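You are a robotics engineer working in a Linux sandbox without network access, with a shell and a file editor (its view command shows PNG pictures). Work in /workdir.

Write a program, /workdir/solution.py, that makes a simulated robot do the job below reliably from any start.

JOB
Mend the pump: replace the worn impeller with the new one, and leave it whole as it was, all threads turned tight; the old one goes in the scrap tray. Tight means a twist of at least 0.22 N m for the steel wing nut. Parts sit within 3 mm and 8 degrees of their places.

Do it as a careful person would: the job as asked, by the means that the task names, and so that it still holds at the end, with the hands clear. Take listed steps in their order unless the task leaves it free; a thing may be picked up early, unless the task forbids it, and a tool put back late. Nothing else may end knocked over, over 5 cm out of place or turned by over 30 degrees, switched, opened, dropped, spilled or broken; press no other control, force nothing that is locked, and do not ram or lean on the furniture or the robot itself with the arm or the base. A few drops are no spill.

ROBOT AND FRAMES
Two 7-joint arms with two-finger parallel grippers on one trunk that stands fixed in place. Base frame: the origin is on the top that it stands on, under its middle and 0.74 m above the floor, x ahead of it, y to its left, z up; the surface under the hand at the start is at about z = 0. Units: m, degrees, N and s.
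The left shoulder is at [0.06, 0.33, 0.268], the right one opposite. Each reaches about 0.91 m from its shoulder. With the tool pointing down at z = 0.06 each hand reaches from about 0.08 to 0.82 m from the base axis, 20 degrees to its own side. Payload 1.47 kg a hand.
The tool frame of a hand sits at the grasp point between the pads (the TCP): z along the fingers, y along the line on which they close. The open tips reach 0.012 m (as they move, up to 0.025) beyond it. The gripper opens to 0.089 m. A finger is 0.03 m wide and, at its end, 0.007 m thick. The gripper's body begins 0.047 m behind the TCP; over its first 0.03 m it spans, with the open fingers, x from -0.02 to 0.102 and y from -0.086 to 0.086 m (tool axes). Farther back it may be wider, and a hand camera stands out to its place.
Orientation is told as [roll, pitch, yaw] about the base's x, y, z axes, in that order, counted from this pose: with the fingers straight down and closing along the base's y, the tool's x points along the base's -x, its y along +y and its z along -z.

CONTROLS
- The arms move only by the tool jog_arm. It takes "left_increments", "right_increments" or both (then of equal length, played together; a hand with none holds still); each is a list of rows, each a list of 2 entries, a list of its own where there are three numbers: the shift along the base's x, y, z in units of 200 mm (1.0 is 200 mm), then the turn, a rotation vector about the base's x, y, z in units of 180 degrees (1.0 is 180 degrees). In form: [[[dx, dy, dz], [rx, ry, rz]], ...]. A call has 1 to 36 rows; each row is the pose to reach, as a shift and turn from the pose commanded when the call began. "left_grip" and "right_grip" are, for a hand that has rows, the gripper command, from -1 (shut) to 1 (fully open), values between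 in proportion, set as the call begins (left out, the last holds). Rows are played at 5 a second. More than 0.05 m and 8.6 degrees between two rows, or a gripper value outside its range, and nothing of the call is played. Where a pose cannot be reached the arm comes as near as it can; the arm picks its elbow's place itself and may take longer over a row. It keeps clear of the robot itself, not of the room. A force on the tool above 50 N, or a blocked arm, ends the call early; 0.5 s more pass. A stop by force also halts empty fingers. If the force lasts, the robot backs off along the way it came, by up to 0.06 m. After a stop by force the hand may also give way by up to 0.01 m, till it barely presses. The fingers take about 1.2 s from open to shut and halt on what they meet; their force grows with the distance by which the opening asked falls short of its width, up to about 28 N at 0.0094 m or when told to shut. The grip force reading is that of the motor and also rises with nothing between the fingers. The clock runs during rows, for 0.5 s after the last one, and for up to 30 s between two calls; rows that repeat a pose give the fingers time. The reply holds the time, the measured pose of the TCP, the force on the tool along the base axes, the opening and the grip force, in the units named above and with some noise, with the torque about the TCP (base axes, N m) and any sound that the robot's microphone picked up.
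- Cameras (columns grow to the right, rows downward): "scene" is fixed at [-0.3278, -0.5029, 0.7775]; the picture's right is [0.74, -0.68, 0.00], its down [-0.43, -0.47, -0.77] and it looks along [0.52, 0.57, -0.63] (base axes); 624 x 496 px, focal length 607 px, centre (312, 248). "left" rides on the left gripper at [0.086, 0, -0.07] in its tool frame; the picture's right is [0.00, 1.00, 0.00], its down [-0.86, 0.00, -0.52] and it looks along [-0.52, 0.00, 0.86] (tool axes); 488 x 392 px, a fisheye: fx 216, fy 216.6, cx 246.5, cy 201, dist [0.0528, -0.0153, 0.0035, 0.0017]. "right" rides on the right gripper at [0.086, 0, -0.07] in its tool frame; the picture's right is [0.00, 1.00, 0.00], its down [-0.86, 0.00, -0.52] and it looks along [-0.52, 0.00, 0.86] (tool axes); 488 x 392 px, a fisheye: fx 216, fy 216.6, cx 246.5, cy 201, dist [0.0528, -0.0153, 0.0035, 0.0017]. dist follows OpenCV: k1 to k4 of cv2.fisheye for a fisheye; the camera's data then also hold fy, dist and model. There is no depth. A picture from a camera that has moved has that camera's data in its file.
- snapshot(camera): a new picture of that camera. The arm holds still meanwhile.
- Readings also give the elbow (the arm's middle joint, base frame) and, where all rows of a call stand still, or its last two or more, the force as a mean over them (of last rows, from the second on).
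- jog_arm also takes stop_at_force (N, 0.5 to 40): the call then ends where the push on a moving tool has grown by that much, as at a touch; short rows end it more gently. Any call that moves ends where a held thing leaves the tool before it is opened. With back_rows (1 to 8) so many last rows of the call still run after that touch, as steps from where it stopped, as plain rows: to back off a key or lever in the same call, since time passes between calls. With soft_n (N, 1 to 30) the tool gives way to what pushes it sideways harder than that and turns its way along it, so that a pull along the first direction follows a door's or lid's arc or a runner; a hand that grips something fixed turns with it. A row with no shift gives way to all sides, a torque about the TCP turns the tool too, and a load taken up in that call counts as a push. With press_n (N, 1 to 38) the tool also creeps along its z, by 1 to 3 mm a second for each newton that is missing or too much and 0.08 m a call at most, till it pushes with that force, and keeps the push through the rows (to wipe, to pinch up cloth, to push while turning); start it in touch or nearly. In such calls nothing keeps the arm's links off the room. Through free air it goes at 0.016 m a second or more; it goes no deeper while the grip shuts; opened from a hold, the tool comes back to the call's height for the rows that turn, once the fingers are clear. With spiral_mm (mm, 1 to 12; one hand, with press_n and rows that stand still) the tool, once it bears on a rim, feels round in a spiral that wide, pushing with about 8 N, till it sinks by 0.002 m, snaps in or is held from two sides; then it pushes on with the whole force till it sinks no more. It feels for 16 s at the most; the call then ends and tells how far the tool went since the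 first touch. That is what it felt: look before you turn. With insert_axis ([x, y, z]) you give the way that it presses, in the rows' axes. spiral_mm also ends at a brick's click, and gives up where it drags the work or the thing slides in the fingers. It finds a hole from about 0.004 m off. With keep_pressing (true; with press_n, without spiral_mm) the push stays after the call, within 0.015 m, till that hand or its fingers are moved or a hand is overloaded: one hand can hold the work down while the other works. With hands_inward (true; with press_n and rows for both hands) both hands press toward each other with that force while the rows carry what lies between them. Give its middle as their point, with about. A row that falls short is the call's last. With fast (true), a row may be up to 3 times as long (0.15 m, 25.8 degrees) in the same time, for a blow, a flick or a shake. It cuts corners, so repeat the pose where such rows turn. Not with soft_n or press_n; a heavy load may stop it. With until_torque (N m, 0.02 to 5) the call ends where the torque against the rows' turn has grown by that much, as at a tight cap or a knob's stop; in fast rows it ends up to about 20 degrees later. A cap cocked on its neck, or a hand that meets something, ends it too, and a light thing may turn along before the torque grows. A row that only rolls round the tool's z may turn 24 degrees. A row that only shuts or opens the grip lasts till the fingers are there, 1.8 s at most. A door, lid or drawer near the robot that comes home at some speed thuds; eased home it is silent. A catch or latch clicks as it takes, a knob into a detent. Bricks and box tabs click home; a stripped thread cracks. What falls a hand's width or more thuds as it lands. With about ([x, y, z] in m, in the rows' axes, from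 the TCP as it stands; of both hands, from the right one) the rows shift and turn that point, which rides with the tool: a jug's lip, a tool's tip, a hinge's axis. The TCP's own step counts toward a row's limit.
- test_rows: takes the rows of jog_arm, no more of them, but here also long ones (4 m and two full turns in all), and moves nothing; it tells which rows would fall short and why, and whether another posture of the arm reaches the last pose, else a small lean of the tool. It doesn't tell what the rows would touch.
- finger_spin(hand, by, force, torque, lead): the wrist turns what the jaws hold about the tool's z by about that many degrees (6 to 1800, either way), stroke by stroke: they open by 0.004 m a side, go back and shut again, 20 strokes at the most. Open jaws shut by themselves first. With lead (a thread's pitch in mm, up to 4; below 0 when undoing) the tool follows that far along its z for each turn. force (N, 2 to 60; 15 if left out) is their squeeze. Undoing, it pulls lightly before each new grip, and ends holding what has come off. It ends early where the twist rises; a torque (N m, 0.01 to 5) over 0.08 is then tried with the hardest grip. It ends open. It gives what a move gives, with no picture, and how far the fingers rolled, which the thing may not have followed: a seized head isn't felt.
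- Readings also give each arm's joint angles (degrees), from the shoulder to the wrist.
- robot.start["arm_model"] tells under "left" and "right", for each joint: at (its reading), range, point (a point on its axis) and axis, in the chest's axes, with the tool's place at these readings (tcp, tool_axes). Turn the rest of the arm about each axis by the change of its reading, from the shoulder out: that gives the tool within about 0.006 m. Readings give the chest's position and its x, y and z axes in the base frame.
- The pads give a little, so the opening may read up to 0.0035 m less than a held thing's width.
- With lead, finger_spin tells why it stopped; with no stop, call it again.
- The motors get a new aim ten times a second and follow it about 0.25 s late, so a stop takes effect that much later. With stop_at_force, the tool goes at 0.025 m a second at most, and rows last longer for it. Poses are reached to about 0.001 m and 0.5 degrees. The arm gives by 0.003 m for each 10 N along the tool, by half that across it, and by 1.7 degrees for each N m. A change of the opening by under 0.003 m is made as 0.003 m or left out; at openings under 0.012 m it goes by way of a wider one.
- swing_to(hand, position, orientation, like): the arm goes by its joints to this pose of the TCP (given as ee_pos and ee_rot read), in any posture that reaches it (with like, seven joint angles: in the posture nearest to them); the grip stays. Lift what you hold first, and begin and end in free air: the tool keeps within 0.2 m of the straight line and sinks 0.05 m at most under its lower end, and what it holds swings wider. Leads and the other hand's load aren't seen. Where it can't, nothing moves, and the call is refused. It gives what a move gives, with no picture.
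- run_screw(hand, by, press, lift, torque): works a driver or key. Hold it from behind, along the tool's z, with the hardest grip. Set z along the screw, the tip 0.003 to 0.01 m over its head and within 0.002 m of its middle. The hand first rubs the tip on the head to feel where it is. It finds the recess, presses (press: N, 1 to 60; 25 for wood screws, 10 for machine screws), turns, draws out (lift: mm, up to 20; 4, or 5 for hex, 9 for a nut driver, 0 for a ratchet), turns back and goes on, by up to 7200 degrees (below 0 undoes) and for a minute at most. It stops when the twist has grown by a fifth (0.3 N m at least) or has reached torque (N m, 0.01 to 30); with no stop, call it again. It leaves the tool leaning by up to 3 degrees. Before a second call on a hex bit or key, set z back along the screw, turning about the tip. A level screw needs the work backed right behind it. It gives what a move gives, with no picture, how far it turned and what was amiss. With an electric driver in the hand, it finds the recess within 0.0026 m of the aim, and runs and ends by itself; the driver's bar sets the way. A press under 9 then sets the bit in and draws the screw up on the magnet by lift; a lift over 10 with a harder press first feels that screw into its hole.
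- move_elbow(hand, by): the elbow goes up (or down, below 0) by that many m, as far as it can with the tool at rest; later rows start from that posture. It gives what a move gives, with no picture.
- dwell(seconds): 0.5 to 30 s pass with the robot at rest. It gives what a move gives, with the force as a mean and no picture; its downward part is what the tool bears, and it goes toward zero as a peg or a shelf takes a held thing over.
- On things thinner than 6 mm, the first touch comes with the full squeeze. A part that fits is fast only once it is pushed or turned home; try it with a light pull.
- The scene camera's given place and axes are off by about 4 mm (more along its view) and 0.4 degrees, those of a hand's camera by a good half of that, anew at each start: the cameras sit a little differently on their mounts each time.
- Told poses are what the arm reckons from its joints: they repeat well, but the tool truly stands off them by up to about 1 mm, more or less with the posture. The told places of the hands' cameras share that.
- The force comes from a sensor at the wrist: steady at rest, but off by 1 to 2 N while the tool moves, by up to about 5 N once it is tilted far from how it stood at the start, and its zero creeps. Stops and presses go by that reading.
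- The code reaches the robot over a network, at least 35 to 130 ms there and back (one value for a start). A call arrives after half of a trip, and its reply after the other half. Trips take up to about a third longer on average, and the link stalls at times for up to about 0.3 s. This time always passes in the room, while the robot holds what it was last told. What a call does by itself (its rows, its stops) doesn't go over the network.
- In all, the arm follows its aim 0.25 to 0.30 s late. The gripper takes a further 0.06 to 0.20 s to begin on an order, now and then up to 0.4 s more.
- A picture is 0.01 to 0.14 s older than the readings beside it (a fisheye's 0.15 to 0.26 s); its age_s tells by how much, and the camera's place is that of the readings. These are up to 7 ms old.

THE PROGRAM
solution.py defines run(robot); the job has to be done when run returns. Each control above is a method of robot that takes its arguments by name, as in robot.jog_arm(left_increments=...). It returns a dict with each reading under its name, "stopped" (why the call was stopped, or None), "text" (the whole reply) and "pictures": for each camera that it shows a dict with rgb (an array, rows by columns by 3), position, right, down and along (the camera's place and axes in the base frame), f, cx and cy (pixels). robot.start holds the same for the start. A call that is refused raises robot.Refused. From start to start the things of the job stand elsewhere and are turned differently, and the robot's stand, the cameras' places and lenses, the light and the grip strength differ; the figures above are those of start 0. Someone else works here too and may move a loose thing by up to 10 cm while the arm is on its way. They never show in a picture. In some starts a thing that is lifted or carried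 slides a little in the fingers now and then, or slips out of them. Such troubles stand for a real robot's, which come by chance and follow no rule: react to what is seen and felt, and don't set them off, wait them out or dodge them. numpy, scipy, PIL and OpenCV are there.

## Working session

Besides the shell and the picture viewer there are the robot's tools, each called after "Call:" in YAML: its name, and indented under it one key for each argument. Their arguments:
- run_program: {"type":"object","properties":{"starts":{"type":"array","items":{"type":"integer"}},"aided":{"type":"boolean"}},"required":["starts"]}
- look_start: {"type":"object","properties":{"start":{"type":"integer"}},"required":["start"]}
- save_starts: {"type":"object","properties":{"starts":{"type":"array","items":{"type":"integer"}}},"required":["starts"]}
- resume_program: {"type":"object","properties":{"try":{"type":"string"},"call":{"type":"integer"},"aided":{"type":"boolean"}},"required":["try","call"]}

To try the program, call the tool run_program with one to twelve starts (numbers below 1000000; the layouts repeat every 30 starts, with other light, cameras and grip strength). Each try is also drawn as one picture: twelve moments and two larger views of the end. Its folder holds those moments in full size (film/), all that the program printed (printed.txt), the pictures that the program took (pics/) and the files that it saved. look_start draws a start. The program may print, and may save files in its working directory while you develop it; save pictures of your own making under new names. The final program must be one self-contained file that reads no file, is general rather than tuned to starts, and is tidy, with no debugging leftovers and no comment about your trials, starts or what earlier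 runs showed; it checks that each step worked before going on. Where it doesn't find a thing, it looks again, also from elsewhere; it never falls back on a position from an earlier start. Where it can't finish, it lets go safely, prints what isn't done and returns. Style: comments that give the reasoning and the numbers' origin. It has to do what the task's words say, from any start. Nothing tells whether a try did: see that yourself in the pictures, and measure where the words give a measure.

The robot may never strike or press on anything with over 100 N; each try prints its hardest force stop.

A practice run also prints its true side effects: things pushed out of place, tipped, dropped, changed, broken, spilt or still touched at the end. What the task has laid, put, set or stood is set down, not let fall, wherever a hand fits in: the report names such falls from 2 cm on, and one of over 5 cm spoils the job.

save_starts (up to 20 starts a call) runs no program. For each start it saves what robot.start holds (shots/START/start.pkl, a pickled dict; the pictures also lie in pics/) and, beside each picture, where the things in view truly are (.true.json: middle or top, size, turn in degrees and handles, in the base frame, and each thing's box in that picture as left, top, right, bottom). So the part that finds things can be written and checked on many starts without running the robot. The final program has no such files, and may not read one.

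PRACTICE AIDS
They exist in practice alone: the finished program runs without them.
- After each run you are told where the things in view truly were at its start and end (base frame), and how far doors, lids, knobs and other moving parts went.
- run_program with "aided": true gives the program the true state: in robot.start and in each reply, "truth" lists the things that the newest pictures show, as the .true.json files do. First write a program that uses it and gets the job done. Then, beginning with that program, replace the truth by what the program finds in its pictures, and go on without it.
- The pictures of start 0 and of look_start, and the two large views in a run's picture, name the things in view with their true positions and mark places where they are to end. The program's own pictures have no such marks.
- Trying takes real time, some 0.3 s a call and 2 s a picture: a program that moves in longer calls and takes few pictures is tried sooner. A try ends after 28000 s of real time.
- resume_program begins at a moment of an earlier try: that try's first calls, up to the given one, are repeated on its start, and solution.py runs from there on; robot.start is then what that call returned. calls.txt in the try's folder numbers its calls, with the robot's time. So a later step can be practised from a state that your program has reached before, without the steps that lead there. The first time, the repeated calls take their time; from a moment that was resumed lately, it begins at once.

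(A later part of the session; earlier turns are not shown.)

View /workdir/runs/055_start98/film.png

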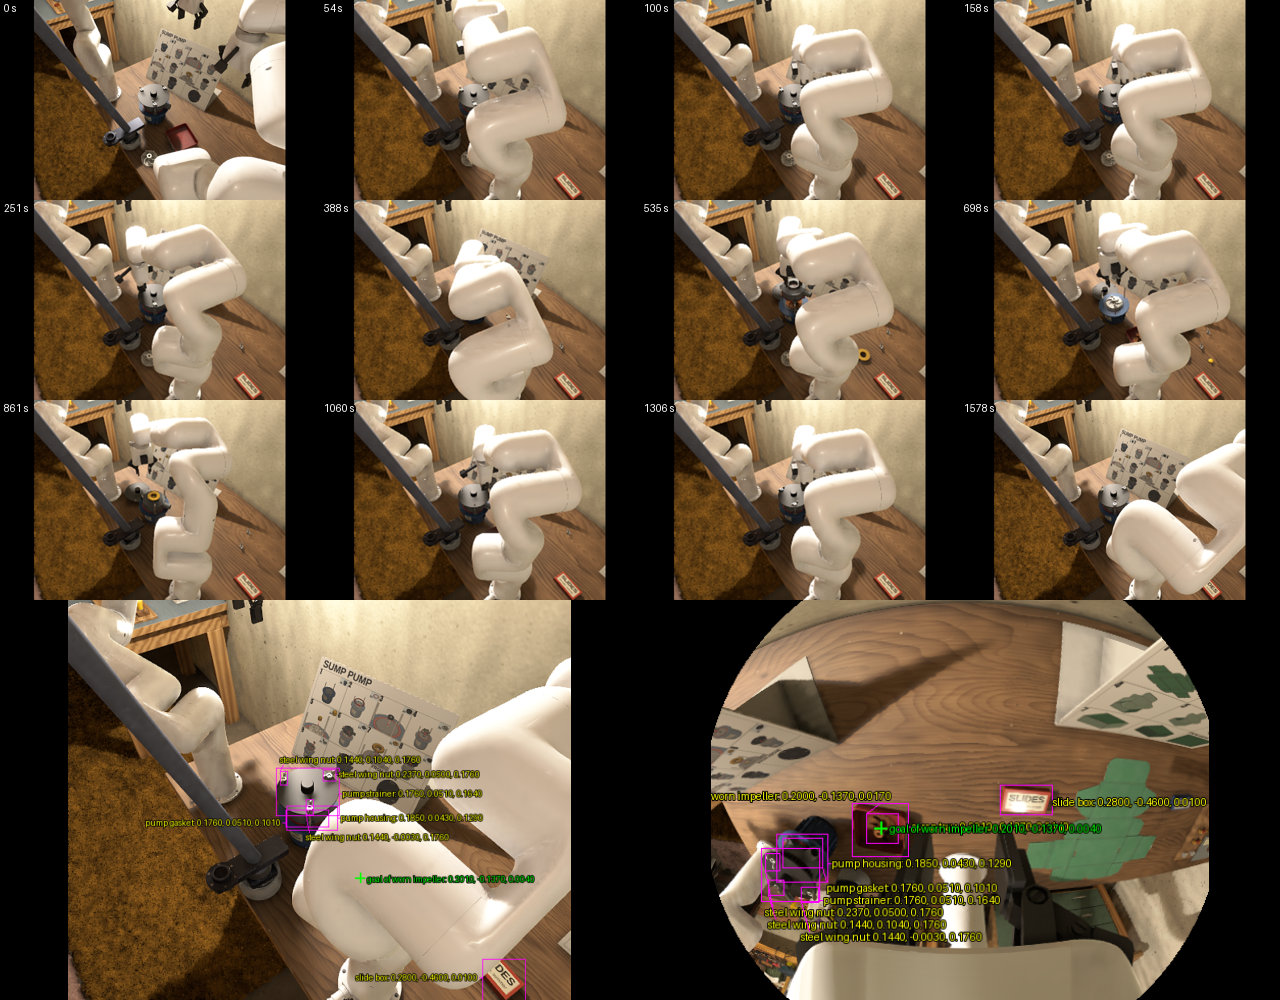

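View /workdir/runs/055_start102/film.png

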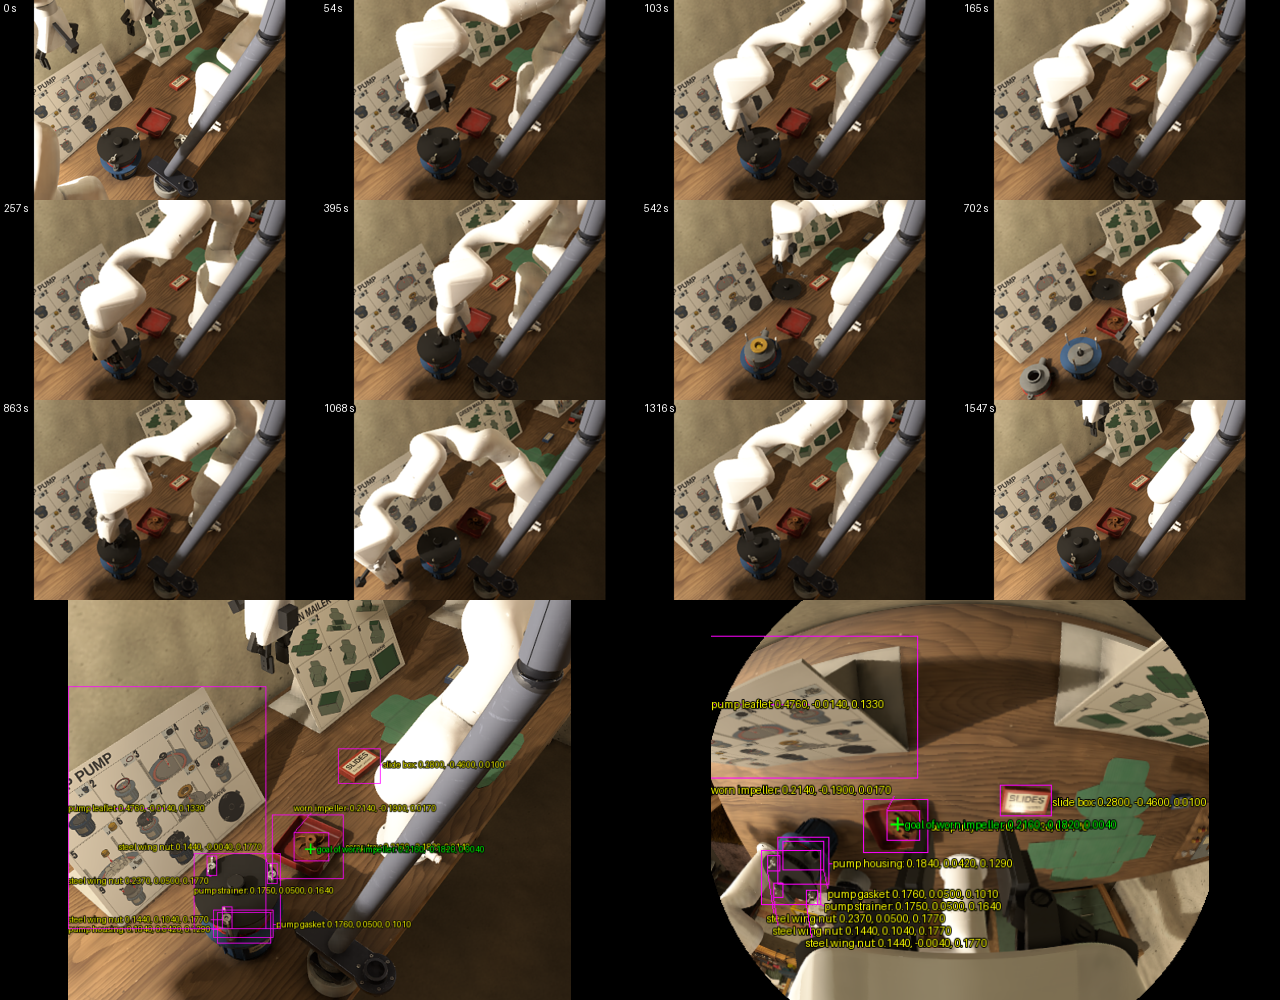

